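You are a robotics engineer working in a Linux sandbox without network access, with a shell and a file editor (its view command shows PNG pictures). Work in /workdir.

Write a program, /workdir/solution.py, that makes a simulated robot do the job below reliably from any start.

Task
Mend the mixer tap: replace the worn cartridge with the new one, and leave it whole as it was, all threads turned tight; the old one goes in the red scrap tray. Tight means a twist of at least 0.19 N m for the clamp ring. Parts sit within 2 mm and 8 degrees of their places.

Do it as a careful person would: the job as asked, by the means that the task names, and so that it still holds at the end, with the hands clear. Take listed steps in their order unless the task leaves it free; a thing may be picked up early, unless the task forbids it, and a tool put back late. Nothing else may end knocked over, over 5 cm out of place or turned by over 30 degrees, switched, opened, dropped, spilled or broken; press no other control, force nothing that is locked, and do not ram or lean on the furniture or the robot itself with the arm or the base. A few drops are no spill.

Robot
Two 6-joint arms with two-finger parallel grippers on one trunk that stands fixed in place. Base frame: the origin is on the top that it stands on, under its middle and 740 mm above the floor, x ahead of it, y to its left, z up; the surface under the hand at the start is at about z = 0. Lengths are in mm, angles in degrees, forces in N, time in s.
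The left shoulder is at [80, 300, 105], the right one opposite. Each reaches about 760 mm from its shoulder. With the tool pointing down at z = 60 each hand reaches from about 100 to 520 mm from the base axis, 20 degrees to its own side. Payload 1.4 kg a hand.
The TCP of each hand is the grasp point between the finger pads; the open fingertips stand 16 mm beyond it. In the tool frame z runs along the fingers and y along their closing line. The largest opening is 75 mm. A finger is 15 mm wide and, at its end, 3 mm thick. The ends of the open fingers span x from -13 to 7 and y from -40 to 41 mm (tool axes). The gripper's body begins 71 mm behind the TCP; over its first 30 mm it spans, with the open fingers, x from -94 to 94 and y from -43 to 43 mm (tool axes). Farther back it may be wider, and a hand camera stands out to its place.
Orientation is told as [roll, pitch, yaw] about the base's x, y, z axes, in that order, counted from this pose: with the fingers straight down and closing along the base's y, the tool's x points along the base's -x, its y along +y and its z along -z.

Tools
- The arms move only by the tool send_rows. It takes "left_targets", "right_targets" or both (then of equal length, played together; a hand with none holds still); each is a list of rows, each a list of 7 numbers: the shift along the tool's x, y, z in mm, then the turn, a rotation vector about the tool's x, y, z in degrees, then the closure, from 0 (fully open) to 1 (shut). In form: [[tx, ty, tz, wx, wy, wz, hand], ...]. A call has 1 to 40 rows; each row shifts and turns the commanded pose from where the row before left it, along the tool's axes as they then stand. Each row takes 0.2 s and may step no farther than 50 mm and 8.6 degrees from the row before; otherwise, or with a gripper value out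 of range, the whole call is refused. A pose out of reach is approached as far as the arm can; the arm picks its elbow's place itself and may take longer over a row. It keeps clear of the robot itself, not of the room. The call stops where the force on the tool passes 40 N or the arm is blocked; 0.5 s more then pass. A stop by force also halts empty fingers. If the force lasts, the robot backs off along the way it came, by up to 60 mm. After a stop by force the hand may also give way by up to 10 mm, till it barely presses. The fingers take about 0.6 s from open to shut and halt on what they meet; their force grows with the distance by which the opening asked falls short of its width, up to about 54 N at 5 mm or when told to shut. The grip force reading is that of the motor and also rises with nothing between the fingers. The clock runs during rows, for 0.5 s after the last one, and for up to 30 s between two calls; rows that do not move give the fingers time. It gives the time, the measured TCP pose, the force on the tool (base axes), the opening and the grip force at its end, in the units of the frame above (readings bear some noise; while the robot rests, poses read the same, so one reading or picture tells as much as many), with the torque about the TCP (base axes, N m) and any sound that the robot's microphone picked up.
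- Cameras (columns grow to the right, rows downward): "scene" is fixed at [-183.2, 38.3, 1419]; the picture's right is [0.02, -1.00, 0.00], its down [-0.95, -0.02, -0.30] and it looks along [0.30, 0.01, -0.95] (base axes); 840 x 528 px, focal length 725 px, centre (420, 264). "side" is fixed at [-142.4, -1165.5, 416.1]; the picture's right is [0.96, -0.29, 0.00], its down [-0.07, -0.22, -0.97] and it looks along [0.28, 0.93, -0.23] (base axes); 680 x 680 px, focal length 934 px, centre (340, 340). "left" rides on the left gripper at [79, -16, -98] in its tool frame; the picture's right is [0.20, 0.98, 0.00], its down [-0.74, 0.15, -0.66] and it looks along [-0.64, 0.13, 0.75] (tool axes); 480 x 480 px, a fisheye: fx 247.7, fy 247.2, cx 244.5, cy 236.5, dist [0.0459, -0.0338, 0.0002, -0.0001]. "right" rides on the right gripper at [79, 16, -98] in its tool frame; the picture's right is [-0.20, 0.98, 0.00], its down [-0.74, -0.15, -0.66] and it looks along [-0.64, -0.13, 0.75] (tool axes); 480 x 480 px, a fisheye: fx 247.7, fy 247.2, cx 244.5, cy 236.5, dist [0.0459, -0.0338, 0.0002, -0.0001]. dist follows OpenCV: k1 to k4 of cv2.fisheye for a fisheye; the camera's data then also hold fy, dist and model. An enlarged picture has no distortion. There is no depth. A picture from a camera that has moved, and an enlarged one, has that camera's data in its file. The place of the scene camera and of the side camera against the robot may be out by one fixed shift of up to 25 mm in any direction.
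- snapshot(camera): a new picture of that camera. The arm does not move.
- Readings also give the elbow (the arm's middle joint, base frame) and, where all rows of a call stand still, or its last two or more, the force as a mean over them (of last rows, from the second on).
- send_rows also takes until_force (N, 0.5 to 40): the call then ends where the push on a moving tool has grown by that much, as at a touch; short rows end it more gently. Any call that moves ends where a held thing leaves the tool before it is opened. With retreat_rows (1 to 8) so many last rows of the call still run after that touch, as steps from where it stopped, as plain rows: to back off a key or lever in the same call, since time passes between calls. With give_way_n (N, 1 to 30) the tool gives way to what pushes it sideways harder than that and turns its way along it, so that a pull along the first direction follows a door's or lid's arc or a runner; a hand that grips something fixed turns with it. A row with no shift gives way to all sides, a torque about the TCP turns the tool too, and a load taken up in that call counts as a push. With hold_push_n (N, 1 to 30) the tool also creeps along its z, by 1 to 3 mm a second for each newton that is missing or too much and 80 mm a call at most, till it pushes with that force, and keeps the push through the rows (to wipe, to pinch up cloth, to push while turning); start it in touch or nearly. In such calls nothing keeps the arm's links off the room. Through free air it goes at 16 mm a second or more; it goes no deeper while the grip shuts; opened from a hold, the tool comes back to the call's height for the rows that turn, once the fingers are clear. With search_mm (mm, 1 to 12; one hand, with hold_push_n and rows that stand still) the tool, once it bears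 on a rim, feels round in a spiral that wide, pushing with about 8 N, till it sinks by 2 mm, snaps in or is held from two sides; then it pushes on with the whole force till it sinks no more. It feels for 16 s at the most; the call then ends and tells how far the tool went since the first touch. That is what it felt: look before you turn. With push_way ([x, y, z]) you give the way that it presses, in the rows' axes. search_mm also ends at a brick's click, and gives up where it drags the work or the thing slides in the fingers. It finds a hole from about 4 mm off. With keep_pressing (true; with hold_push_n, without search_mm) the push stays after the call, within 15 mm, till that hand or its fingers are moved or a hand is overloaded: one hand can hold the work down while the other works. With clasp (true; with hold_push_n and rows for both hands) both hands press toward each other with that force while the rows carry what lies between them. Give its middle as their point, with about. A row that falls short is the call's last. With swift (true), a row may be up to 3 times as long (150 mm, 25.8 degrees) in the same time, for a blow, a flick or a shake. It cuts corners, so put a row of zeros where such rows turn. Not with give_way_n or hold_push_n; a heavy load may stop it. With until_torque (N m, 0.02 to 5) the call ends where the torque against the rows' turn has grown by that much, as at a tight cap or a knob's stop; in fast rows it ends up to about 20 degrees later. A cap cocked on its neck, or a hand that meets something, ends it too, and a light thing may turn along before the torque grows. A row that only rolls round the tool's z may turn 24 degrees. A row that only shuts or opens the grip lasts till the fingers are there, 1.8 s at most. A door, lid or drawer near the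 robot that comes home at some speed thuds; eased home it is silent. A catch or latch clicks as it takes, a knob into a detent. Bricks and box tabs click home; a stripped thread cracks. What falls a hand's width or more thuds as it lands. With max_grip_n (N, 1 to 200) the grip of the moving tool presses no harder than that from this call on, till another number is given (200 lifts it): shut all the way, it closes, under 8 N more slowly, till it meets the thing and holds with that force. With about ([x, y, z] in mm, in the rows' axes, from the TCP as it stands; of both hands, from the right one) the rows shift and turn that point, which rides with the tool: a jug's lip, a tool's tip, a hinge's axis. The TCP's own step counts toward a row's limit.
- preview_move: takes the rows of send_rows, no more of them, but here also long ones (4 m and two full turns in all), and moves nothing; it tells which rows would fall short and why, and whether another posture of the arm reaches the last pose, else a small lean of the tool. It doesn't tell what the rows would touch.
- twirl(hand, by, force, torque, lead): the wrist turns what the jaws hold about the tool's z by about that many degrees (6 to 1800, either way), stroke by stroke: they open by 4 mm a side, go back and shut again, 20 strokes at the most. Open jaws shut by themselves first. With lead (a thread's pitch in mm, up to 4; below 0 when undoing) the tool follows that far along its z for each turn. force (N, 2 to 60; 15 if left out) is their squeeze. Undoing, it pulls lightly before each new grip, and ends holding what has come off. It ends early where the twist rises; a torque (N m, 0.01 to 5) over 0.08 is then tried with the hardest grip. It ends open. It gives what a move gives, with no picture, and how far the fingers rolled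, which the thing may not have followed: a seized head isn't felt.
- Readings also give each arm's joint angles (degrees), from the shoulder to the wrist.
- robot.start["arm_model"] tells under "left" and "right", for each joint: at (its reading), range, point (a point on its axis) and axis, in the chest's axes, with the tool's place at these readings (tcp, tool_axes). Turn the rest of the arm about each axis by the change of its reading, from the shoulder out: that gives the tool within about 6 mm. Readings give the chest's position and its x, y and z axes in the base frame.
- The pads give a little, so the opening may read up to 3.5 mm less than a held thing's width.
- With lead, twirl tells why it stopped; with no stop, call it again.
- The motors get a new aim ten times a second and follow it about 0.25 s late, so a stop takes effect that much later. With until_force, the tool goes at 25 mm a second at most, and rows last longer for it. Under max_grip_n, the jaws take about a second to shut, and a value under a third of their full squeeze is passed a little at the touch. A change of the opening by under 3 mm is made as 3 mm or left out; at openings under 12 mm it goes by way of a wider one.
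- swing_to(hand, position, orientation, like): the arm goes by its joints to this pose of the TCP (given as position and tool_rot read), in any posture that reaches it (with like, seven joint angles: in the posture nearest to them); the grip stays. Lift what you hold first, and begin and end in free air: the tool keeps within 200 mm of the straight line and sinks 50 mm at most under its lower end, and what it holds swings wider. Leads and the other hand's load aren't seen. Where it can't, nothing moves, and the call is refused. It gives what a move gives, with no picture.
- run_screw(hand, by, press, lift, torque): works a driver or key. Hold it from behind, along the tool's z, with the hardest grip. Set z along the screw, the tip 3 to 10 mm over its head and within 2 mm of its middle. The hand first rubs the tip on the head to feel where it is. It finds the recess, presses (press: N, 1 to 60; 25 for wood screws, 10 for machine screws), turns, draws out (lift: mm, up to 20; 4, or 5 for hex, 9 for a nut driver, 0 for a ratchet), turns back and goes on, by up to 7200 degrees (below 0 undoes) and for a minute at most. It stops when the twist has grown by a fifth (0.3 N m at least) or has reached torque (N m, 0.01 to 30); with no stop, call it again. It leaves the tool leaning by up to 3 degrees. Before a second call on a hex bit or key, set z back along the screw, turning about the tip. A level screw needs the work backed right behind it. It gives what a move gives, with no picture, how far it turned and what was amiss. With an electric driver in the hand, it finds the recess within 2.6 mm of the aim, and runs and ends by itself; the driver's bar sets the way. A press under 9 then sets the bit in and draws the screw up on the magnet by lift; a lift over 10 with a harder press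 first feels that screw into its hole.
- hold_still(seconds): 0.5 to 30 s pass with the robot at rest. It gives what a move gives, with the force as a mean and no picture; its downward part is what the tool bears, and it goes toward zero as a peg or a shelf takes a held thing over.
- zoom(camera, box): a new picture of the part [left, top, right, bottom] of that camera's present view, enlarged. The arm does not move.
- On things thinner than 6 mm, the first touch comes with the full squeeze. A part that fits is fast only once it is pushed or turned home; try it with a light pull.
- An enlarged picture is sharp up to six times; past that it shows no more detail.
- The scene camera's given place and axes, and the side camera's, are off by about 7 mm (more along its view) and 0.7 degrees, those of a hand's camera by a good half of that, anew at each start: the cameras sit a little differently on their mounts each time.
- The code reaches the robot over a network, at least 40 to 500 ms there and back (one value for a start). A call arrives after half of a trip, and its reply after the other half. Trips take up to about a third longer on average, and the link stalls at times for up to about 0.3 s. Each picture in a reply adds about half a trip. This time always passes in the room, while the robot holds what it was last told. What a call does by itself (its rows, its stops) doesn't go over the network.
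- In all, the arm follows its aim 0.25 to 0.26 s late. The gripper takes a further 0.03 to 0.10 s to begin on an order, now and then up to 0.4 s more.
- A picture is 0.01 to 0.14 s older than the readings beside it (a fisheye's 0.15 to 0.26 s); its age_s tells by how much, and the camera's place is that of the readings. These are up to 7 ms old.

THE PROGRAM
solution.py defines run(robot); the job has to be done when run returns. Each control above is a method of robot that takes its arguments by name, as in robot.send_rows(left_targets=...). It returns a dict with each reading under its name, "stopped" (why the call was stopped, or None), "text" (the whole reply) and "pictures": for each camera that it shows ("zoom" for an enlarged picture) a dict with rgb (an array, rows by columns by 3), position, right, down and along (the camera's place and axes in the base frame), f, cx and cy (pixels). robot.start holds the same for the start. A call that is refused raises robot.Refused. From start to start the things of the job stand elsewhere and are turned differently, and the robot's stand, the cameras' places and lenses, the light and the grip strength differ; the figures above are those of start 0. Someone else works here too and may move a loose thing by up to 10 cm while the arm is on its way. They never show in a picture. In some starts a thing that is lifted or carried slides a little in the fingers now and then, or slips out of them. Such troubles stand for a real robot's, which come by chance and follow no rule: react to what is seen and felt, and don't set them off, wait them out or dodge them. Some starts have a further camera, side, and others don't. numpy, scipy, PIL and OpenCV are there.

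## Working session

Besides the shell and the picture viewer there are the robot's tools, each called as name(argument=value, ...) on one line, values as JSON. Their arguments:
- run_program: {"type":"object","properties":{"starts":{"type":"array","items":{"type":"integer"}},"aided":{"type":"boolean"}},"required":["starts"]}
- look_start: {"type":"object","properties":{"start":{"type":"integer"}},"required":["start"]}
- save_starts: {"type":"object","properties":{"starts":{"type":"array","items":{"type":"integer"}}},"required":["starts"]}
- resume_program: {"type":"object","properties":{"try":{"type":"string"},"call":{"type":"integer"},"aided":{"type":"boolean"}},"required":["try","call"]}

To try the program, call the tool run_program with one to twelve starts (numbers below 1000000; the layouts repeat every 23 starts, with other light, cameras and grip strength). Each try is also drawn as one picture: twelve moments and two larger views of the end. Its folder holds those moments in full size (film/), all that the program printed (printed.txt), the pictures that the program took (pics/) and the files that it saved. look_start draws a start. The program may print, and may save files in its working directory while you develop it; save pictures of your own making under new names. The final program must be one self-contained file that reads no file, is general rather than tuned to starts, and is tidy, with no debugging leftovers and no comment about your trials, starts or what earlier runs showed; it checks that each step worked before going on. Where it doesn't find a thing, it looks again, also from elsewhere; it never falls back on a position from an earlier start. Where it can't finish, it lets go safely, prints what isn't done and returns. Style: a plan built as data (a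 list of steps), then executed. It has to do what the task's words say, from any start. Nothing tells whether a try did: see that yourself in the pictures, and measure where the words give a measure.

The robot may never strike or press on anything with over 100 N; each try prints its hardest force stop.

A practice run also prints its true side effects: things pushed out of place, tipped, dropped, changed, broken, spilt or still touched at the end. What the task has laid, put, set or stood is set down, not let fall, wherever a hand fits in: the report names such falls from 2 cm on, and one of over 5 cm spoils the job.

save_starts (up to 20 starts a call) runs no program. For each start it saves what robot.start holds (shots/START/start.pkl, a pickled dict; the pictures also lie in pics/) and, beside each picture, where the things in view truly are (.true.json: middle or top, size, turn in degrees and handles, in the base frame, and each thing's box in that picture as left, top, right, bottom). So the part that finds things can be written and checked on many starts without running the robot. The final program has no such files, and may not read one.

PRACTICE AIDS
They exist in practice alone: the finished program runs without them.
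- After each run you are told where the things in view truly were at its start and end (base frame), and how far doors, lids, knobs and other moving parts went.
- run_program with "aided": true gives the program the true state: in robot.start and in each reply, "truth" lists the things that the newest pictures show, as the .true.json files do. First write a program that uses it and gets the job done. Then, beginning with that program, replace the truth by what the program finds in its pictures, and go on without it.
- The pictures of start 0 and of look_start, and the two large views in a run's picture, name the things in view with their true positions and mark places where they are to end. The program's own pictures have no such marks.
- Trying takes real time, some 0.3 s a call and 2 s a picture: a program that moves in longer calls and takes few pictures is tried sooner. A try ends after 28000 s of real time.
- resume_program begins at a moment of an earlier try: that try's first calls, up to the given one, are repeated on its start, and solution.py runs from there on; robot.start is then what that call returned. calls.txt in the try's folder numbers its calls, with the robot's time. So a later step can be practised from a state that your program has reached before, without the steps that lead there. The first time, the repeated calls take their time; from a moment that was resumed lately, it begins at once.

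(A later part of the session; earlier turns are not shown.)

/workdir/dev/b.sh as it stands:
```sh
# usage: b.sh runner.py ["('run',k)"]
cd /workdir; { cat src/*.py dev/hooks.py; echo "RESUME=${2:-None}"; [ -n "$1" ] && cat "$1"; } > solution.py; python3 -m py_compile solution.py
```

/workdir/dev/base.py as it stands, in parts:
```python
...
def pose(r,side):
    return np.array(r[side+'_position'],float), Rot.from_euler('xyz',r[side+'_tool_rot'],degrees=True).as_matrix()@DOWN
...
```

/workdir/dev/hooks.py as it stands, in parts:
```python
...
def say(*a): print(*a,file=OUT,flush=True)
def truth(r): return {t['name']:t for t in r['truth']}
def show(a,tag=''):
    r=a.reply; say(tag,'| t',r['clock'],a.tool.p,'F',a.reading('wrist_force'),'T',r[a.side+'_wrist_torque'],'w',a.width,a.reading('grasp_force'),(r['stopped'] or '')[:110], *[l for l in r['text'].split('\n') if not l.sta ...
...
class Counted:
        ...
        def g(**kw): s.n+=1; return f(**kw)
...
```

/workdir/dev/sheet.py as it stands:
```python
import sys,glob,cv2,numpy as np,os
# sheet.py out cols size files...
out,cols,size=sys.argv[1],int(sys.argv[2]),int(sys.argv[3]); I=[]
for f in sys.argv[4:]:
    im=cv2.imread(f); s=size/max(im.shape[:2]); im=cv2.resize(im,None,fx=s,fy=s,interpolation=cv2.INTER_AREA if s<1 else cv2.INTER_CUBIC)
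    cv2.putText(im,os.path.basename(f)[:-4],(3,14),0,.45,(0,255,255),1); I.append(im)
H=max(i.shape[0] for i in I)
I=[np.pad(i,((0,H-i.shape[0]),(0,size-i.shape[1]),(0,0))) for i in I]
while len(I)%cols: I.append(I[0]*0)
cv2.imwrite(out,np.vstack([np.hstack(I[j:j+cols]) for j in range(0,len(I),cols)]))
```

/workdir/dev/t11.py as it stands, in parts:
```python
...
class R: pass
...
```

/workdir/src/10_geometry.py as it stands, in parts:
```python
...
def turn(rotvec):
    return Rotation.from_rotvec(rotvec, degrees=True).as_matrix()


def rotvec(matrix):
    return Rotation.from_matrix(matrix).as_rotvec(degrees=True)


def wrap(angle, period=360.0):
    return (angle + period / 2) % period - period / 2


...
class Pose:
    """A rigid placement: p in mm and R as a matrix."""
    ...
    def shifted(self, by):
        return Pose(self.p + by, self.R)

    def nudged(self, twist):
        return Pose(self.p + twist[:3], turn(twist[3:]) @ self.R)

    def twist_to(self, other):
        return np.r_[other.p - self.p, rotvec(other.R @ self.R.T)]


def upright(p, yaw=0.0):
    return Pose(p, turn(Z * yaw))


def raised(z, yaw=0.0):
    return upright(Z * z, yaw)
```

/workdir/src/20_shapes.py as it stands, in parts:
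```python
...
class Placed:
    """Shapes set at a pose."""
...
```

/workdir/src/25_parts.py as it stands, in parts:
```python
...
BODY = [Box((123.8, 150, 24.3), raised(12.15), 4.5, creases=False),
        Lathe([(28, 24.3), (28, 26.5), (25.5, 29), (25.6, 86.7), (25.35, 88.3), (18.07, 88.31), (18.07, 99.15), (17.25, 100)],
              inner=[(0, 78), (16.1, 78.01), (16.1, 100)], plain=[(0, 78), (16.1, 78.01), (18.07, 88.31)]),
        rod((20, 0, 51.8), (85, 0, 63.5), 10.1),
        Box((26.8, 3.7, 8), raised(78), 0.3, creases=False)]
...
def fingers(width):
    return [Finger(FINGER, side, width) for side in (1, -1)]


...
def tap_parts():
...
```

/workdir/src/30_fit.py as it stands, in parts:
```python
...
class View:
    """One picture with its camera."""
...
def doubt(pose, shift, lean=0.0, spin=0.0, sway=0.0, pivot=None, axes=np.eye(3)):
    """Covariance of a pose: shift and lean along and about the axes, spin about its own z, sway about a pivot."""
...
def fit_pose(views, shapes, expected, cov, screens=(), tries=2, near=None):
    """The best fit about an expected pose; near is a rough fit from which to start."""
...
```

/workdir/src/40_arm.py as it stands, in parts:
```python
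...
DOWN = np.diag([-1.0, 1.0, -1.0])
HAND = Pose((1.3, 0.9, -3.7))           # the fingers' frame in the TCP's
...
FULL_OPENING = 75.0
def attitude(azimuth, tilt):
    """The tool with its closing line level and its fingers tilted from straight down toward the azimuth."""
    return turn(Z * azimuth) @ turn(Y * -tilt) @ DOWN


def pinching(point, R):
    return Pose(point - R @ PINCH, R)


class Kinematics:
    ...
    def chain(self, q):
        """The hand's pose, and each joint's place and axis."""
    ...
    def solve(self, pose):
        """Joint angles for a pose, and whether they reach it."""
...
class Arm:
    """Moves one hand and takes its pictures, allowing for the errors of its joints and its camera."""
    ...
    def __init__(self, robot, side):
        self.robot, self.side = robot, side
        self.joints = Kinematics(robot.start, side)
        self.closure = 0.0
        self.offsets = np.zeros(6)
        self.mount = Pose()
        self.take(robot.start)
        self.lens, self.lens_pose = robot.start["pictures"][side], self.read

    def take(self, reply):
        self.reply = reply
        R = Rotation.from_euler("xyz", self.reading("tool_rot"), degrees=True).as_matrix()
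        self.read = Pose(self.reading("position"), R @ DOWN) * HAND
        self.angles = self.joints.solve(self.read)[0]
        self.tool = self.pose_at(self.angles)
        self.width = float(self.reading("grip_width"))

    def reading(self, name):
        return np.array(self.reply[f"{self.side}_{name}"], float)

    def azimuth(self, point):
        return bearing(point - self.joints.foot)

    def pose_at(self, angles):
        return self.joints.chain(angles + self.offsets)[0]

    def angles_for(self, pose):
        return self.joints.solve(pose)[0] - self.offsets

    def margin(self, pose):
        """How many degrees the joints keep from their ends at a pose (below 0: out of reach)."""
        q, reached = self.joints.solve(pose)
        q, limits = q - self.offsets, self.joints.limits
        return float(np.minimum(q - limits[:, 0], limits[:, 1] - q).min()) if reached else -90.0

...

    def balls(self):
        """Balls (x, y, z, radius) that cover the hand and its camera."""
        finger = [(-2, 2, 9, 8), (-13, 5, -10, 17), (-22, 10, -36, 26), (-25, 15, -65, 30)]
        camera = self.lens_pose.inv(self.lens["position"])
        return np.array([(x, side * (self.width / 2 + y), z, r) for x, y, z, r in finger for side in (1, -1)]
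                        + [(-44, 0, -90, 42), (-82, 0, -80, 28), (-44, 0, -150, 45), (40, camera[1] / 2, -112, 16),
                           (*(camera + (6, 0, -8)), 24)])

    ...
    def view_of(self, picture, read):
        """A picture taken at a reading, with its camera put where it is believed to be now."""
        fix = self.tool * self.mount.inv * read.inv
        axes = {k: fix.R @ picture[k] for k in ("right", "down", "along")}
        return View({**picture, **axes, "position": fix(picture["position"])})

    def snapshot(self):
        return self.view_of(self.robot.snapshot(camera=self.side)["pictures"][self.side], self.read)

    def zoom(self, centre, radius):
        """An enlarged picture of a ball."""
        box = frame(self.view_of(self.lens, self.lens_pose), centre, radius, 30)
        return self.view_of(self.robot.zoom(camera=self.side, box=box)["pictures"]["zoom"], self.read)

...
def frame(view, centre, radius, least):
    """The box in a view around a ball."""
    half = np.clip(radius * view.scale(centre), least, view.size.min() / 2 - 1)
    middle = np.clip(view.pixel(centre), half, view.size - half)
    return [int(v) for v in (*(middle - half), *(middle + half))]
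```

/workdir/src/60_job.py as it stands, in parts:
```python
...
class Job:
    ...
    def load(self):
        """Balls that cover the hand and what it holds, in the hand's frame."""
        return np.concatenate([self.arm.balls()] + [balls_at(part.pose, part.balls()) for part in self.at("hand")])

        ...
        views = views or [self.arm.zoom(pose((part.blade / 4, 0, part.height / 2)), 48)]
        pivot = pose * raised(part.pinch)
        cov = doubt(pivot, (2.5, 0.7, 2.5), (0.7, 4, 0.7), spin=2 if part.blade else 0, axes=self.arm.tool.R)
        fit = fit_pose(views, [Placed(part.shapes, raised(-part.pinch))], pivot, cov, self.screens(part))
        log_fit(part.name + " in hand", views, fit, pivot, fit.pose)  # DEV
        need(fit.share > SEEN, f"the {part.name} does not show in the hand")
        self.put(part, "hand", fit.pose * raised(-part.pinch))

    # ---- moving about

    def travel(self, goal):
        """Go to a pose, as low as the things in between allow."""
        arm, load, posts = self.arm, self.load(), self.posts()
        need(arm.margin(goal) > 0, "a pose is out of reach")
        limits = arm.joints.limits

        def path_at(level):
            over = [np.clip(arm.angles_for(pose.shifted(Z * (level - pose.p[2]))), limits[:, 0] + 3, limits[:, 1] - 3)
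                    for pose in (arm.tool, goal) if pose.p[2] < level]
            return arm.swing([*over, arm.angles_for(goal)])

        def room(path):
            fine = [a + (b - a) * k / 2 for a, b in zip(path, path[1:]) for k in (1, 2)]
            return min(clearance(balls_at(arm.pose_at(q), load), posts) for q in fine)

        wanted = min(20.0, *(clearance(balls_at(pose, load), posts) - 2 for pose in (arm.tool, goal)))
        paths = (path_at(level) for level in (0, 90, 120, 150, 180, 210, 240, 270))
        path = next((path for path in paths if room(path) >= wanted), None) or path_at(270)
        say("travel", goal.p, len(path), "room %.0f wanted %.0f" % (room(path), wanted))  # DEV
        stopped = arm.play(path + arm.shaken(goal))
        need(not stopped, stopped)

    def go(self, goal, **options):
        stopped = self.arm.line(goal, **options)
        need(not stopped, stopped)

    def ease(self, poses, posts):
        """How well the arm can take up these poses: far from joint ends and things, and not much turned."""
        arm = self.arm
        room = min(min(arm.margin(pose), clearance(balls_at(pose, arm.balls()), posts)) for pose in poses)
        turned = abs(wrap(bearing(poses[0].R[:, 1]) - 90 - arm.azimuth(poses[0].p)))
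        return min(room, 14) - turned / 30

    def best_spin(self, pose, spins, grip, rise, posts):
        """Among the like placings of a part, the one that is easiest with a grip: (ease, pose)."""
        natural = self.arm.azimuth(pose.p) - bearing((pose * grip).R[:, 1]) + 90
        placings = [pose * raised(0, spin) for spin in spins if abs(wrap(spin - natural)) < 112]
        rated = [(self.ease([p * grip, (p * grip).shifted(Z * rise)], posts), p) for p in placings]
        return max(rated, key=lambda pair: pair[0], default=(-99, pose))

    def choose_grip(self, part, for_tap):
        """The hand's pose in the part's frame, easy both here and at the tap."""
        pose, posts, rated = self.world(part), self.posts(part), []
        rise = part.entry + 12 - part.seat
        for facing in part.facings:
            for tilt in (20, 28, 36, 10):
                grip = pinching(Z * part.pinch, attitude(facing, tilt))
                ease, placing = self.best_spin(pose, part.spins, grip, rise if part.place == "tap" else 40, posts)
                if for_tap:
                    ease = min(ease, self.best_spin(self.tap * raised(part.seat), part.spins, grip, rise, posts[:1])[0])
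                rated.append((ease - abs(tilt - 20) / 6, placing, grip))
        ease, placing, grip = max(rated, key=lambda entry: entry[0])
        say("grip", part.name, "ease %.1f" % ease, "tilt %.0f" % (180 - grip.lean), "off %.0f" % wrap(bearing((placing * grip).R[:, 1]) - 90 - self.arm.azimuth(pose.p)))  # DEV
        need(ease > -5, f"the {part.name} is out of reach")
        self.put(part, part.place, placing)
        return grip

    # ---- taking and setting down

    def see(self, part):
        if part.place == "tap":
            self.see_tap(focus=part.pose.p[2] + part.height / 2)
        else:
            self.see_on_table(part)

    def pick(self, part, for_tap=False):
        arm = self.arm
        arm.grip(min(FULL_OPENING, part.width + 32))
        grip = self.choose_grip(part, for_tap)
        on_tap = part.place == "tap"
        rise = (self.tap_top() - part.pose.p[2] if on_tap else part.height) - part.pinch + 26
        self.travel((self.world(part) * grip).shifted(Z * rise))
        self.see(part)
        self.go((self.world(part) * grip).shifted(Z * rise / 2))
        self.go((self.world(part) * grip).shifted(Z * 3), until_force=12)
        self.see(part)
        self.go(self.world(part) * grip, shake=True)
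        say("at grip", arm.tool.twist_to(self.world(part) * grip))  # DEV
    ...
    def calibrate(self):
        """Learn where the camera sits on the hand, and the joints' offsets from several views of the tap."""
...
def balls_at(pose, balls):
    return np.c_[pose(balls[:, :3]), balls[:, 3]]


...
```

```bash
cd /workdir && python3 - <<'E'
s=open('src/40_arm.py').read()
a=s.index('    # ---- moving'); b=s.index('    def balls(self):')
s=s[:a]+'''    # ---- moving

    @property
    def goal(self):
        return self.pose_at(self.aim)

    @property
    def push(self):
        """The upward force on the hand."""
        return float(self.reading("wrist_force")[2])

    def rows(self, path):
        poses = [self.joints.chain(q)[0] * HAND.inv for q in (self.aim, *path)]
        rows = []
        for a, b in zip(poses, poses[1:]):
            twist = a.twist_to(b)
            n = int(1 + max(np.linalg.norm(twist[:3]) / 45, np.linalg.norm(twist[3:]) / 8.4))
            for k in range(n):
                step = a.nudged(twist * k / n).inv * a.nudged(twist * (k + 1) / n)
                rows.append([float(v) for v in (*step.p, *rotvec(step.R), self.closure)])
        return rows

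    def play(self, path, **options):
        """Command the joints through these angles; tells why the move ended early, if it did."""
        rows = self.rows(path)
        for first in range(0, len(rows), 40):
            self.take(self.robot.send_rows(**{f"{self.side}_targets": rows[first:first + 40]}, **options))
            stopped = self.reply["stopped"] or ("hand out of reach" in self.reply["text"] and "a pose is out of reach")
            if stopped:
                self.aim, self.aim_known = self.angles, False
                return stopped
        self.aim = path[-1]
        return None

    def reset_aim(self):
        """Rows count from the commanded pose, which a stop leaves unknown: command an absolute one. Needs free air."""
        tcp = self.read * HAND.inv
        aim, attitude_now = self.angles, Rotation.from_matrix(tcp.R @ DOWN).as_euler("xyz", degrees=True)
        self.take(self.robot.swing_to(hand=self.side, position=tcp.p.tolist(), orientation=attitude_now.tolist(),
                                      like=self.reading("joint angles").tolist()))
        self.aim, self.aim_known = aim, not self.reply["stopped"]

    def shaken(self, pose):
        """A dying shake about a pose, which frees the joints from their friction."""
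        way = turn(Z * self.azimuth(pose.p)) @ np.array([1.0, 0.5, 0.6])
        return [self.angles_for(pose.nudged(np.r_[way, 0, 0, 0.15] * a)) for a in self.SHAKE]

    def follow(self, poses, shake=False, **options):
        return self.play([*map(self.angles_for, poses), *(self.shaken(poses[-1]) if shake else [])], **options)

    def line(self, goal, pace=12.0, **options):
        """Go straight to a pose, by so many mm a row."""
        start = self.goal
        twist = start.twist_to(goal)
        n = int(1 + max(np.linalg.norm(twist[:3]) / pace, np.linalg.norm(twist[3:]) / 4))
        return self.follow([start.nudged(twist * k / n) for k in range(1, n + 1)], **options)

    def swing(self, route):
        """The joint angles of a gentle move through these joint angles."""
        path = [self.aim]
        for b in route:
            a = path[-1]
            n = int(1 + max(np.linalg.norm(self.pose_at(b).p - self.pose_at(a).p) / 22, np.abs(b - a).sum() / 7))
            share = np.linspace(0, 1, n + 1)[1:]
            path += [a + (b - a) * s for s in 0.35 * (1 - np.cos(np.pi * share)) + 0.3 * share]
        return path

    def grip(self, opening):
        self.closure = float(np.clip(1 - opening / FULL_OPENING, 0, 1))
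        self.play([self.aim] * 3)

'''+s[b:]
s=s.replace('''        self.take(robot.start)
''','''        self.take(robot.start)
        self.aim, self.aim_known = self.angles, False
''')
open('src/40_arm.py','w').write(s)
E
cat > dev/e13.py <<'E'
def run(robot):
    job=Job(Counted(robot)); a=job.arm; T=truth(robot.start); d=T['dome cover']
    job.tap=upright([*d['centre'][:2],8],d['yaw']-90)
    a.line(Pose(a.tool.p+Z*100,attitude(0,25))); a.reset_aim(); show(a,'reset')
    a.line(Pose([360,-300,320],attitude(0,50))); q=a.aim.copy(); q[0]=-85; a.play(a.swing([q])); show(a,'stow')
    v=View(robot.snapshot(camera='scene')['pictures']['scene'])
    for n in ('dome cover','red scrap tray','new cartridge'):
        robot.zoom(camera='scene',box=frame(v,np.array(T[n]['centre']),140 if n[0]!='n' else 90,44))
    q[0]=0; a.play(a.swing([q])); a.line(Pose([360,-300,200],attitude(0,20)))
    # self-collision map
    res=[]
    for z in (25,62):
      for roll in (0,30,60,90,-30,-60,-90):
        for tilt in (0,10,20,30):
            lo,hi=90,300
            for _ in range(5):
                r=(lo+hi)/2; P=pinching(np.array([60+r,-300,z]),attitude(roll,tilt))
                st=(a.joints.chain(a.aim)[0]*HAND.inv).inv*(P*HAND.inv)
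                t=robot.preview_move(right_targets=[[*map(float,st.p),*map(float,rotvec(st.R)),0.]])
                bad='short' in t['text'] and 'no row' not in t['text'].lower()
                if len(res)<5: say(r,{k:v for k,v in t.items() if not k.startswith(('left','right','chest'))})
                res.append((z,roll,tilt,r,t['text']))
                if bad: lo=r
                else: hi=r
    pickle.dump(res,open('map.pkl','wb'))
    job.calibrate()
    # tray pictures
    t=T['red scrap tray']; c=np.array([*t['centre'][:2],12.])
    for roll in (0,50,-50):
        job.travel(Pose(c+Z*110,attitude(a.azimuth(c)+roll,15))); w=a.snapshot(); z=a.zoom(c+Z*10,85)
        pickle.dump(([{k:v for k,v in x.__dict__.items() if k!='smooth'} for x in (w,z)],(a.tool.p,a.tool.R),a.width,c,t['yaw']),open('tray%d.pkl'%roll,'wb'))
    # stop text
    job.travel(Pose(c+Z*50,attitude(a.azimuth(c),15))); a.grip(0); start=a.goal
    for f in (5,12):
        say(a.line(start.shifted(-Z*60),pace=5,until_force=f)); show(a,'touch'); say(a.reply['text']); a.line(start,shake=True); say('lag',a.tool.twist_to(a.goal)); a.reset_aim(); a.line(start,shake=True); say('lag',a.tool.twist_to(a.goal))
    job.travel(Pose(c+Z*150,attitude(a.azimuth(c),15))); a.grip(75)
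    # weight of the tap: pull on the barrel
    G=pinching(job.tap(Z*76),attitude(job.tap.yaw+180 if abs(wrap(job.tap.yaw+180-a.azimuth(job.tap.p)))<100 else job.tap.yaw,50))
    say('margin',a.margin(G))
E
sh dev/b.sh dev/e13.py; sed -i 's/stopped = arm.play(path + arm.shaken(goal))/stopped = arm.play(path + arm.shaken(goal))/' src/60_job.py; echo ok
```

```text
ok
```

run_program(starts=[0], aided=true)

```text
start 0: the program crashed; ended at 150 s after 303 calls; force stops 0; side effects: none; picture: runs/018_start0/film.png
truly, at the start (base frame, mm): mixer tap body middle [343.0, -104.0, 58.0], turned -99.0 degrees; new cartridge middle [141.0, -197.0, 30.0], turned 145.0 degrees; dome cover middle [370.0, -108.0, 113.0], turned -99.0 degrees; tap lever middle [343.0, -104.0, 146.0], turned -99.0 degrees; scrap top [331.0, -265.0, 12.0], turned 91.0 degrees; red scrap tray middle [331.0, -265.0, 22.0], turned 91.0 degrees; mixer tap board middle [330.0, -120.0, 12.0], turned -90.0 degrees; mixer tap leaflet middle [639.0, 257.0, 133.0], turned -90.0 degrees; green t-shirt middle [361.0, -602.0, 32.0], its own corners (two of the hem, then the upper outer ends) [[365.0, -681.0, 1.0], [357.0, -609.0, 1.0], [459.0, -553.0, 1.0], [284.0, -657.0, 1.0]], the middle of its top edge [383.0, -518.0, 5.0], 20% lying open
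truly, at the end (base frame, mm): mixer tap body middle [343.0, -104.0, 58.0], turned -99.0 degrees; new cartridge middle [141.0, -197.0, 30.0], turned 145.0 degrees; dome cover middle [370.0, -108.0, 113.0], turned -99.0 degrees; tap lever middle [343.0, -104.0, 146.0], turned -99.0 degrees; scrap top [331.0, -265.0, 12.0], turned 91.0 degrees; mixer tap board middle [330.0, -120.0, 12.0], turned -90.0 degrees; mixer tap leaflet middle [639.0, 257.0, 133.0], turned -90.0 degrees; red scrap tray middle [331.0, -265.0, 22.0], turned 91.0 degrees
Traceback (most recent call last):
  File "solution.py", line 1148, in run
    job.calibrate()
    ~~~~~~~~~~~~~^^
  File "solution.py", line 983, in calibrate
    need(misfit < 5, "the views of the tap do not agree")
    ~~~~^^^^^^^^^^^^^^^^^^^^^^^^^^^^^^^^^^^^^^^^^^^^^^^^^
  File "solution.py", line 701, in need
    raise Trouble(trouble)
<run_path>.Trouble: the views of the tap do not agree
```

```bash
cd /workdir && cat runs/018_start0/log.txt | cut -c1-600; python3 - <<'E'
import pickle,re,collections
res=pickle.load(open('/workdir/runs/018_start0/map.pkl','rb'))
print(collections.Counter(re.sub(r'-?\d+(\.\d+)?','N',r[4]) for r in res).most_common(8))
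E
python3 dev/sheet.py v/a.jpg 3 480 runs/018_start0/fit00[1-5].jpg
```

```text
reset | t 3.7 [ 396.9 -295.7  225.3] F [0.5 0.2 0.6] T [0.01, 0.04, -0.03] w 75.0 0.0 
stow | t 11.2 [  90.1 -599.8  320.6] F [ 1.  -0.4  1. ] T [0.03, -0.03, -0.04] w 75.0 0.0 
195.0 {'stopped': None, 'text': 'every row is in reach', 'every row is in reach': '', 'truth': [{'name': 'mixer tap body', 'centre': [343.0, -104.0, 58.0], 'size': [150.0, 179.0, 100.0], 'yaw': -99.0, 'tilt': 0, 'foot_top_z': [8.0, 108.0]}, {'name': 'new cartridge', 'centre': [141.0, -197.0, 30.0], 'size': [29.0, 29.0, 60.0], 'yaw': 145.0, 'tilt': 0, 'foot_top_z': [0.0, 60.0]}, {'name': 'dome cover', 'centre': [370.0, -108.0, 113.0], 'size': [51.0, 51.0, 33.0], 'yaw': -99.0, 'tilt': 0, 'foot_top_z': [96.0, 129.0]}, {'name': 'tap lever', 'centre': [343.0, -104.0, 146.0], 'size': [30.0, 85.0, 31
142.5 {'stopped': None, 'text': "right hand would fall short: row 1 (row 1: the arm would meet the robot's body; short by 29.0 mm and 2.0 degrees; no clear posture reaches the last pose from here; it does with the tool turned by [-11.0, 11.0, 0.0] degrees about the base axes)", 'truth': [{'name': 'mixer tap body', 'centre': [343.0, -104.0, 58.0], 'size': [150.0, 179.0, 100.0], 'yaw': -99.0, 'tilt': 0, 'foot_top_z': [8.0, 108.0]}, {'name': 'new cartridge', 'centre': [141.0, -197.0, 30.0], 'size': [29.0, 29.0, 60.0], 'yaw': 145.0, 'tilt': 0, 'foot_top_z': [0.0, 60.0]}, {'name': 'dome cover', 'ce
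168.75 {'stopped': None, 'text': 'every row is in reach', 'every row is in reach': '', 'truth': [{'name': 'mixer tap body', 'centre': [343.0, -104.0, 58.0], 'size': [150.0, 179.0, 100.0], 'yaw': -99.0, 'tilt': 0, 'foot_top_z': [8.0, 108.0]}, {'name': 'new cartridge', 'centre': [141.0, -197.0, 30.0], 'size': [29.0, 29.0, 60.0], 'yaw': 145.0, 'tilt': 0, 'foot_top_z': [0.0, 60.0]}, {'name': 'dome cover', 'centre': [370.0, -108.0, 113.0], 'size': [51.0, 51.0, 33.0], 'yaw': -99.0, 'tilt': 0, 'foot_top_z': [96.0, 129.0]}, {'name': 'tap lever', 'centre': [343.0, -104.0, 146.0], 'size': [30.0, 85.0, 3
155.625 {'stopped': None, 'text': "right hand would fall short: row 1 (row 1: the arm would meet the robot's body; short by 15.0 mm and 1.0 degrees; no clear posture reaches the last pose from here; it does with the tool turned by [-15.0, 0.0, 0.0] degrees about the base axes)", 'truth': [{'name': 'mixer tap body', 'centre': [343.0, -104.0, 58.0], 'size': [150.0, 179.0, 100.0], 'yaw': -99.0, 'tilt': 0, 'foot_top_z': [8.0, 108.0]}, {'name': 'new cartridge', 'centre': [141.0, -197.0, 30.0], 'size': [29.0, 29.0, 60.0], 'yaw': 145.0, 'tilt': 0, 'foot_top_z': [0.0, 60.0]}, {'name': 'dome cover', 'c
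162.1875 {'stopped': None, 'text': "right hand would fall short: row 1 (row 1: the arm would meet the robot's body; short by 6.0 mm and 0.0 degrees; no clear posture reaches the last pose from here; it does with the tool turned by [-15.0, 0.0, 0.0] degrees about the base axes)", 'truth': [{'name': 'mixer tap body', 'centre': [343.0, -104.0, 58.0], 'size': [150.0, 179.0, 100.0], 'yaw': -99.0, 'tilt': 0, 'foot_top_z': [8.0, 108.0]}, {'name': 'new cartridge', 'centre': [141.0, -197.0, 30.0], 'size': [29.0, 29.0, 60.0], 'yaw': 145.0, 'tilt': 0, 'foot_top_z': [0.0, 60.0]}, {'name': 'dome cover', 'c
  #1 fingers 0.89 n 156 moved [ 2.1 -1.3 -3.4  0.3  0.4 -0. ]
travel [ 370. -108.  203.] 11 room 26 wanted 20
  #2 tap 0.85 n 1056 moved [ 2.  19.6 13.6  5.1 -4.  -1.3]
offsets [-0.   0.7  1.2  4.2  1.8 -1.7] [ 353.1 -110.7    8.6] 0.10155953254526855
travel [ 353.1 -110.7  203.6] 12 room 14 wanted 10
  #3 tap 0.86 n 1033 moved [ 3.1 -2.9  0.2 -0.1  0.1 -0.5]
offsets [-0.   0.2  1.8  4.2  0.1 -8.1] [ 350.  -113.4    8.9] 2.2925498393162798
travel [ 350.  -113.4  203.9] 17 room 13 wanted 11
  #4 tap 0.89 n 1205 moved [ 0.3  3.9  0.1 -0.4  0.2  0.3]
offsets [-0.  -0.3  2.2  4.1  1.  -4.6] [ 348.8 -112.8    9.7] 4.626216362612041
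travel [ 348.8 -112.8  204.7] 17 room 13 wanted 8
  #5 tap 0.87 n 1157 moved [ 1.4 -2.5 -0.9 -0.7 -0.5 -0.3]
offsets [ 0.   0.2  1.5  4.3  1.6 -2.2] [ 350.9 -112.7   10.1] 5.6212674776563745
[('every row is in reach', 167), ("right hand would fall short: row N (row N: the arm would meet the robot's body; short by N mm and N degrees; no clear posture reaches the last pose from here; it does with the tool turned by [N, N, N] degrees about the base axes)", 112), ("right hand would fall short: row N (row N: the arm would meet the robot's body; short by N mm and N degrees; another posture of the arm reaches the last pose)", 1)]
```

View /workdir/v/a.jpg

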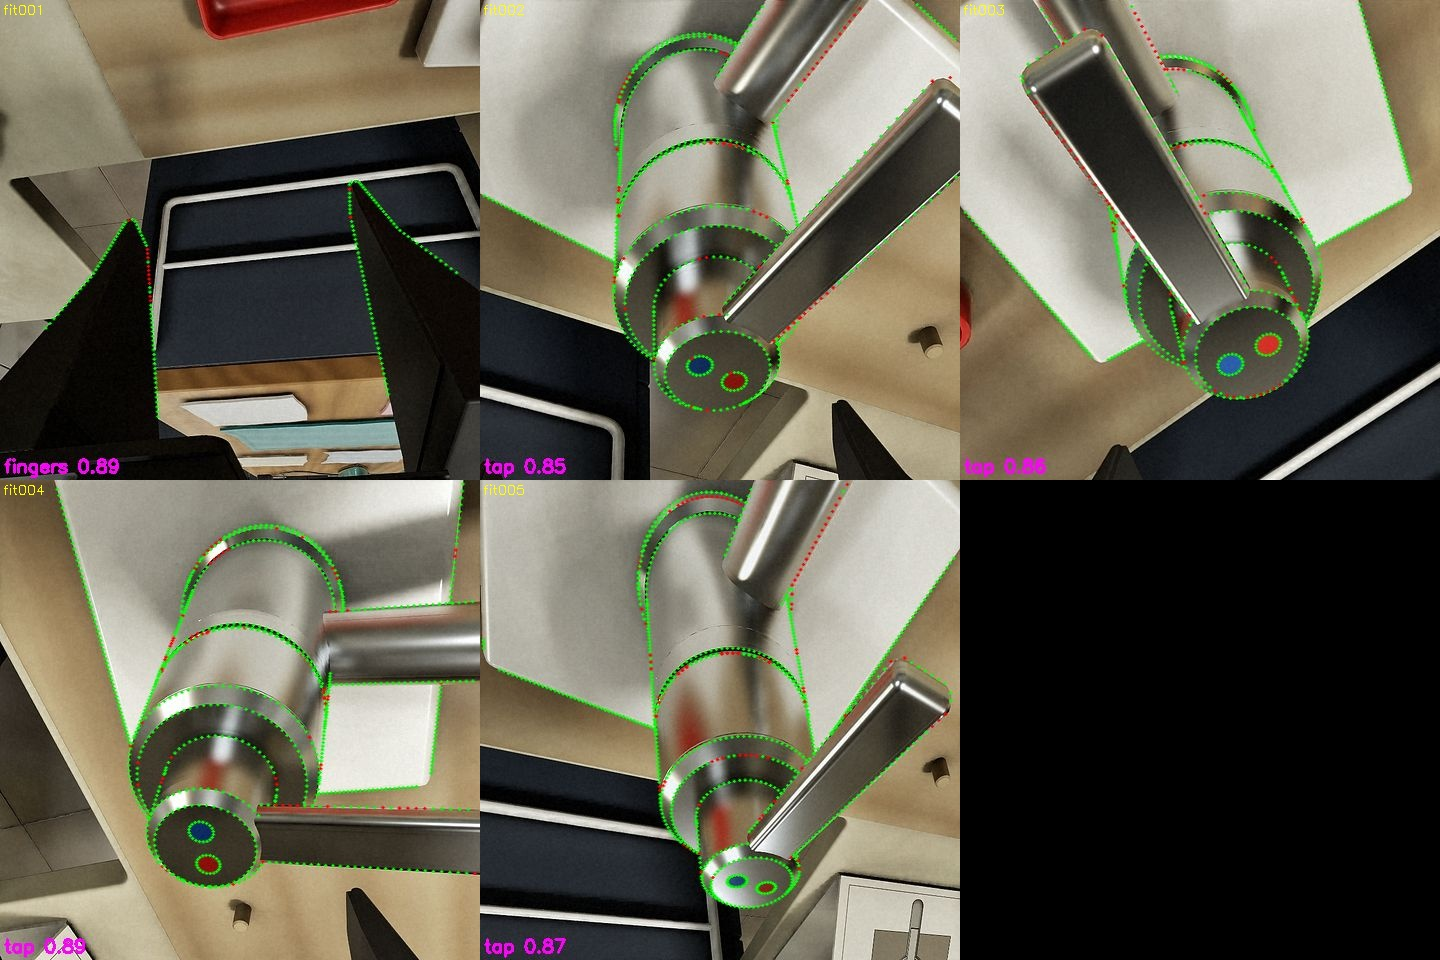

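```bash
cd /workdir && cat dev/t6.py; ls runs/018_start0/pics | grep png | tr '\n' ' '; cd dev; python3 t6.py 2>&1 | tail -20
```

```text
from util import *
globals().update(src())
from scipy.optimize import least_squares
for s in (21,3,10):
    st=pickle.load(open(f'shots/{s}/start.pkl','rb')); k=Kinematics(st,'right')
    L=[l for l in pickle.load(open(f'runs/011_start{s}/log.pkl','rb')) if l['tag']=='s']
    print(s,np.array([l['share'] for l in L]))
    L=[l for l in L if l['share']>.6]
    q=[np.array(l['q'])[k.JOINTS] for l in L]; rd=[Pose(*l['read']) for l in L]; rel=[Pose(*l['rel']) for l in L]; true=Pose(*L[0]['true'])
    print(' chain-read',np.abs([k.chain(a)[0].twist_to(b) for a,b in zip(q,rd)]).max(0))
    def res(x,mode):
        out=[]; tap=true.nudged(np.r_[x[6:9],0,0,x[9]])*raised(120)
        for a,r,e in zip(q,rd,rel):
            if mode==0: P=turn(Z*bearing(r.p-k.foot)); T=Pose(r.p,P@turn(x[:3])@P.T@r.R)
            else: T=k.chain(a+x[:6])[0]*k.chain(a)[0].inv*r
            if mode==2: T=T*Pose(x[10:13],turn(x[13:16]))
            out.append(tap.twist_to(T*e*raised(120)))
        return np.array(out)
    for mode in (0,1,2):
        f=least_squares(lambda x:np.r_[(res(x,mode)/[.5,.5,.5,.3,.3,.3]).ravel(),x/np.r_[[3]*6,10,10,10,5,1,1,1,.5,.5,.5]],np.zeros(16),loss='soft_l1')
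        r=res(f.x,mode); print(' mode',mode,'rms',r.std(0),'x',f.x)
    if s==21: print(r)
000_left.png 000_right.png 000_scene.png 000_side.png 006_scene.png 007_zoom.png 008_zoom.png 009_zoom.png 312_zoom.png 314_right.png 316_zoom.png 318_right.png 320_zoom.png 323_right.png 324_zoom.png 327_right.png 328_zoom.png Traceback (most recent call last):
  File "/workdir/dev/t6.py", line 5, in <module>
    st=pickle.load(open(f'shots/{s}/start.pkl','rb')); k=Kinematics(st,'right')
                   ~~~~^^^^^^^^^^^^^^^^^^^^^^^^^^^^^
FileNotFoundError: [Errno 2] No such file or directory: 'shots/21/start.pkl'
```

```bash
cd /workdir && python3 dev/t6.py 2>&1 | grep -v '^ \[\|^\[\[' | cut -c1-250; cat > dev/t15.py <<'E'
from t11 import *
r=R(); r.start=pickle.load(open('shots/0/start.pkl','rb')); a=Arm(r,'right')
cam=lambda p: Pose(p['position'],Rotation.from_matrix(np.array([p['right'],p['down'],p['along']]).T).as_matrix())
M=a.read.inv*cam(a.lens); D='runs/018_start0/pics/'
def views(*fs):
    ps=[load(D+f+'.png') for f in fs]; a.read=cam(ps[0])*M.inv; a.angles=a.joints.solve(a.read)[0]; a.tool=a.pose_at(a.angles)
    return [a.view_of(p,a.read) for p in ps]
v=views('312_zoom'); f=fit_pose(v,fingers(75),a.tool,doubt(a.tool,4.5,sway=.35,pivot=v[0].eye),tries=4); a.mount=a.tool.inv*f.pose; print(f.share,a.mount.p,rotvec(a.mount.R),np.sqrt(np.diag(f.cov)))
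P=tap_parts(); sh=BODY+[Placed(P[k].shapes,P[k].pose) for k in ('worn','ring','dome','lever')]
true=upright([370,-108,8],-189); S=[]; e=true
for fs in (('314_right','316_zoom'),('318_right','320_zoom'),('323_right','324_zoom'),('327_right','328_zoom')):
    v=views(*fs); cov=doubt(true,8,spin=5,sway=3,pivot=a.tool.p); g=fit_pose(v[:1],sh,true,cov,[a.fingers()],tries=4); g=fit_pose(v,sh,true,cov,[a.fingers()],near=g)
    print(g.share,a.angles,(true*raised(120)).twist_to(g.pose*raised(120)),np.sqrt(np.diag(g.cov))); S.append((a.angles,a.tool.inv*g.pose*raised(120)))
for dq,dp in (((.3,.6,.8,2,2,4),40),([5]*6,40),([5]*6,.5)):
  for dm in (.01,1):
    def res(x): return np.array([(true.nudged(np.r_[x[6:9],0,0,x[9]])*raised(120)).twist_to(a.joints.chain(q+x[:6])[0]*Pose(x[10:13],turn(x[13:]))*p) for q,p in S])
    f=least_squares(lambda x:np.r_[(res(x)/[.5,.5,.5,.2,.2,.3]).ravel(),x/np.r_[dq,dp,dp,min(dp,2),30,np.array([3,3,3,.4,.4,.4])*dm]],np.zeros(16)); print(dq,dp,dm,f.x,res(f.x).std(0))
E
python3 dev/t15.py
```

```text
21 [0.87 0.91 0.9  0.87 0.9  0.85 0.88 0.86 0.85 0.9  0.9  0.88 0.87 0.86 0.92 0.88]
 chain-read [2.96 2.91 3.7  0.12 0.12 0.09]
 mode 0 rms [1.56 2.93 1.18 0.75 0.78 0.16] x [-0.69  1.16 -0.58 -0.   -0.   -0.    1.77  5.58  1.34  4.75  0.    0.    0.    0.    0.    0.  ]
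 mode 1 rms [0.69 0.95 0.42 0.09 0.1  0.18] x [ 0.16 -0.64  1.55  0.18  2.41  5.56 -1.3  -0.54 -3.5  -0.45  0.    0.    0.    0.    0.    0.  ]
 mode 2 rms [0.29 0.32 0.28 0.06 0.08 0.18] x [-0.02 -0.2   0.29  1.03  2.22  5.43 -2.2  -1.09  2.68 -0.47  1.4   0.66 -3.2   0.19 -0.05 -0.04]
3 [0.85 0.85 0.85 0.86 0.86 0.86 0.83 0.85 0.85 0.86 0.84 0.87 0.87 0.84 0.86 0.87]
 chain-read [2.83 2.83 3.74 0.1  0.1  0.07]
 mode 0 rms [0.79 1.75 1.33 0.27 0.25 0.2 ] x [-0.13  1.87  0.46  0.    0.    0.    2.85  6.76  2.26  2.38  0.    0.    0.    0.    0.    0.  ]
 mode 1 rms [0.53 0.98 0.43 0.08 0.11 0.21] x [-0.09 -0.09 -0.62  2.59  0.74  1.83 -2.88 -0.47  3.68 -0.1   0.    0.    0.    0.    0.    0.  ]
 mode 2 rms [0.2  0.26 0.3  0.08 0.08 0.2 ] x [-0.42  0.04 -0.57  2.32  0.6   1.39 -2.98 -1.34  6.02  0.12  1.    0.92 -3.37 -0.01  0.11 -0.1 ]
10 [0.86 0.85 0.85 0.83 0.85 0.83 0.86 0.85 0.86 0.88 0.86 0.81 0.86 0.86 0.85 0.84]
 chain-read [2.97 2.13 3.85 0.08 0.09 0.08]
 mode 0 rms [0.62 1.48 1.57 0.23 0.15 0.2 ] x [ 0.44  2.05  0.64 -0.   -0.   -0.    2.65  3.45  1.86  0.56  0.    0.    0.    0.    0.    0.  ]
 mode 1 rms [0.61 1.04 0.44 0.04 0.09 0.18] x [-0.44 -0.27  1.57  0.77 -0.71 -0.61 -4.53 -0.94 -5.46  0.29  0.    0.    0.    0.    0.    0.  ]
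 mode 2 rms [0.21 0.31 0.27 0.06 0.06 0.17] x [-0.65  0.02  0.06  1.93 -0.86 -0.73 -6.16 -1.46  2.96  0.35  1.16  0.96 -3.56  0.1   0.07 -0.16]
0.8944099378881988 [-1.94 -0.5   2.7 ] [-0.27  0.09  0.08] [0.17 0.12 0.19 0.11 0.21 0.24]
0.8463713477851084 [31.4  14.77 70.49 74.93 89.95 -0.  ] [ 0.73 17.47 11.89  4.96 -3.71 -1.3 ] [0.06 0.06 0.12 0.03 0.03 0.05]
0.8670520231213873 [26.41  9.31 76.5  71.67 86.4  50.06] [ 4.94 14.54 15.15  4.77 -3.9  -1.57] [0.09 0.04 0.1  0.02 0.03 0.04]
0.8884297520661157 [ 39.09   9.35  76.29  71.91  91.62 -40.57] [-3.28 19.3  12.49  5.22 -3.18 -1.2 ] [0.05 0.06 0.1  0.03 0.02 0.06]
0.8742463393626184 [33.   -3.87 93.17 50.05 88.96  4.31] [-1.17 17.17 19.1   5.33 -3.34 -0.65] [0.08 0.05 0.08 0.03 0.03 0.07]
(0.3, 0.6, 0.8, 2, 2, 4) 40 0.01 [ -0.     0.06   1.32   4.34   1.56  -2.5  -18.62  -5.45   2.19   0.47   0.01  -0.     0.     0.    -0.     0.  ] [0.82 0.58 0.24 0.17 0.08 0.17]
(0.3, 0.6, 0.8, 2, 2, 4) 40 1 [ -0.     0.52   0.82   4.48   1.67  -1.85 -17.28  -5.38   0.27  -0.2    1.38  -1.     1.52   0.12  -0.14  -0.  ] [0.42 0.21 0.35 0.07 0.1  0.19]
[5, 5, 5, 5, 5, 5] 40 0.01 [ -0.32  -0.24   1.9    4.05   1.57  -2.5  -18.4   -7.63   1.22   0.14   0.    -0.     0.     0.    -0.     0.  ] [0.78 0.57 0.38 0.17 0.08 0.17]
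[5, 5, 5, 5, 5, 5] 40 1 [ -0.27   0.62   0.78   4.45   1.69  -1.84 -16.14  -6.65   0.02  -0.49   1.47  -1.02   1.33   0.11  -0.17   0.  ] [0.42 0.21 0.35 0.07 0.09 0.19]
[5, 5, 5, 5, 5, 5] 0.5 0.01 [-0.86  3.65 -2.24  4.22  1.56 -2.45 -1.37 -0.85 -0.35 -0.43  0.01 -0.   -0.    0.    0.    0.  ] [1.49 1.5  1.85 0.16 0.07 0.17]
[5, 5, 5, 5, 5, 5] 0.5 1 [-0.72  4.94 -3.43  4.33  1.72 -1.77 -0.8  -0.5  -0.27 -1.01  4.11 -1.26 -3.28  0.08 -0.21  0.01] [0.75 0.55 1.71 0.07 0.07 0.19]
```

```bash
cd /workdir && cat > dev/t16.py <<'E'
from t11 import *
res=pickle.load(open('/workdir/runs/018_start0/map.pkl','rb'))
import collections
G=collections.defaultdict(list)
for z,roll,tilt,r,t in res: G[z,roll,tilt].append((r,'every' in t))
r=R(); r.start=pickle.load(open('shots/0/start.pkl','rb')); a=Arm(r,'right')
for z in (25,62):
  for roll in (0,30,60,90,-30,-60,-90):
    out=[]
    for tilt in (0,10,20,30):
        l=G[z,roll,tilt]; hi=min([r for r,ok in l if ok],default=300); P=pinching(np.array([60+hi,-300,z]),attitude(roll,tilt)); B=balls_at(P,a.balls()); d=np.linalg.norm(B[:,:2]-[60,-300],axis=1)-B[:,3]; k=d.argmin()
        out.append('%3d (ball %2d d %3d z %3d m %3d)'%(hi,k,d[k],B[k,2],a.margin(P)))
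    print(z,'%3d'%roll,*out)
E
python3 dev/t16.py; python3 dev/sheet.py v/a.jpg 2 840 runs/018_start0/pics/00[6-9]*.png
```

```text
25   0 168 (ball 12 d  58 z 137 m  33) 188 (ball 12 d  59 z 120 m  36) 208 (ball 12 d  64 z 100 m  31) 214 (ball 12 d  59 z  78 m  23)
25  30 155 (ball 12 d  54 z 137 m  32) 168 (ball 12 d  56 z 120 m  32) 181 (ball 12 d  60 z 100 m  28) 188 (ball 12 d  60 z  78 m  23)
25  60 122 (ball  6 d  68 z 100 m  28) 129 (ball  6 d  63 z 102 m  27) 135 (ball  6 d  60 z 102 m  25) 142 (ball  6 d  57 z 100 m  24)
25  90 129 (ball  6 d  49 z 100 m  26) 135 (ball  6 d  53 z 102 m  26) 135 (ball  6 d  53 z 102 m  19) 129 (ball  6 d  49 z 100 m   3)
25 -30  96 (ball 12 d  39 z 137 m  26) 116 (ball 12 d  49 z 120 m  25) 129 (ball 12 d  56 z 100 m  22) 129 (ball 10 d  47 z 183 m  18)
25 -60 122 (ball  7 d  68 z 100 m  28) 135 (ball  7 d  69 z 102 m  28) 142 (ball  7 d  66 z 102 m  26) 142 (ball  7 d  57 z 100 m  24)
25 -90 135 (ball  7 d  56 z 100 m  27) 135 (ball  7 d  53 z 102 m  25) 135 (ball  7 d  53 z 102 m  18) 129 (ball  7 d  49 z 100 m   3)
62   0 142 (ball 12 d  32 z 174 m  22) 168 (ball 12 d  40 z 157 m  29) 195 (ball 12 d  51 z 137 m  36) 221 (ball 12 d  66 z 115 m  32)
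62  30 135 (ball 12 d  36 z 174 m  21) 155 (ball 12 d  44 z 157 m  27) 162 (ball 12 d  44 z 137 m  31) 181 (ball 12 d  55 z 115 m  30)
62  60 116 (ball  6 d  62 z 137 m  17) 129 (ball  6 d  63 z 139 m  20) 135 (ball  6 d  60 z 139 m  21) 142 (ball  6 d  57 z 137 m  20)
62  90 122 (ball  6 d  43 z 137 m  16) 122 (ball  6 d  40 z 139 m  14) 122 (ball  6 d  40 z 139 m  11) 122 (ball  6 d  42 z 137 m   2)
62 -30  96 (ball 12 d  39 z 174 m  16) 103 (ball 12 d  44 z 157 m  19) 109 (ball 11 d  47 z 161 m  21) 122 (ball 10 d  41 z 220 m  23)
62 -60 122 (ball  7 d  68 z 137 m  18) 129 (ball  7 d  63 z 139 m  20) 135 (ball  7 d  60 z 139 m  21) 142 (ball  7 d  57 z 137 m  20)
62 -90 129 (ball  7 d  49 z 137 m  16) 129 (ball  7 d  47 z 139 m  15) 129 (ball  7 d  47 z 139 m  12) 122 (ball  7 d  42 z 137 m   2)
```

View /workdir/v/a.jpg

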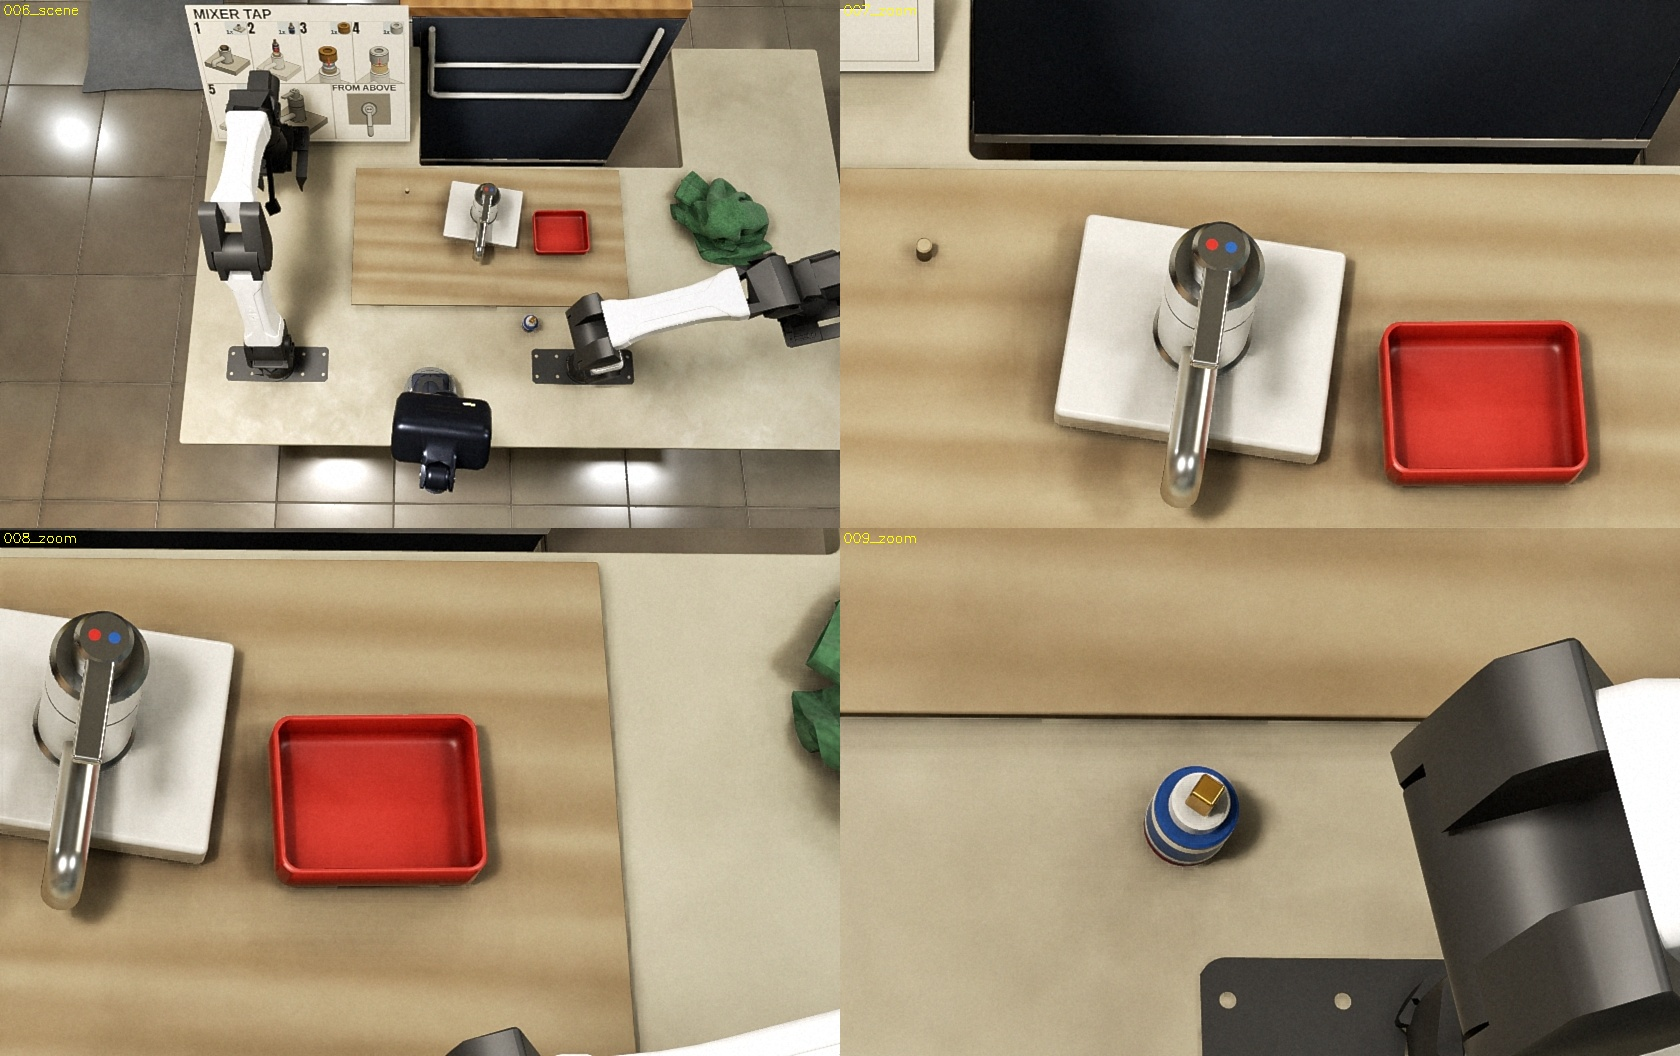

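```bash
cd /workdir && ls runs/016_start21/pics | grep png | tail -32 | tr '\n' ' '; python3 dev/sheet.py v/a.jpg 3 480 $(ls runs/016_start21/pics/*zoom.png | tail -13 | head -6)
```

```text
173_zoom.png 177_zoom.png 180_zoom.png 185_right.png 186_zoom.png 189_right.png 190_zoom.png 194_right.png 195_zoom.png 199_zoom.png 201_zoom.png 207_right.png 208_zoom.png 211_right.png 212_zoom.png 215_right.png 216_zoom.png 221_zoom.png 224_right.png 225_zoom.png 227_right.png 228_zoom.png 231_right.png 232_zoom.png 234_right.png 235_zoom.png 268_right.png 269_zoom.png 273_right.png 274_zoom.png 277_right.png 278_zoom.png 
```

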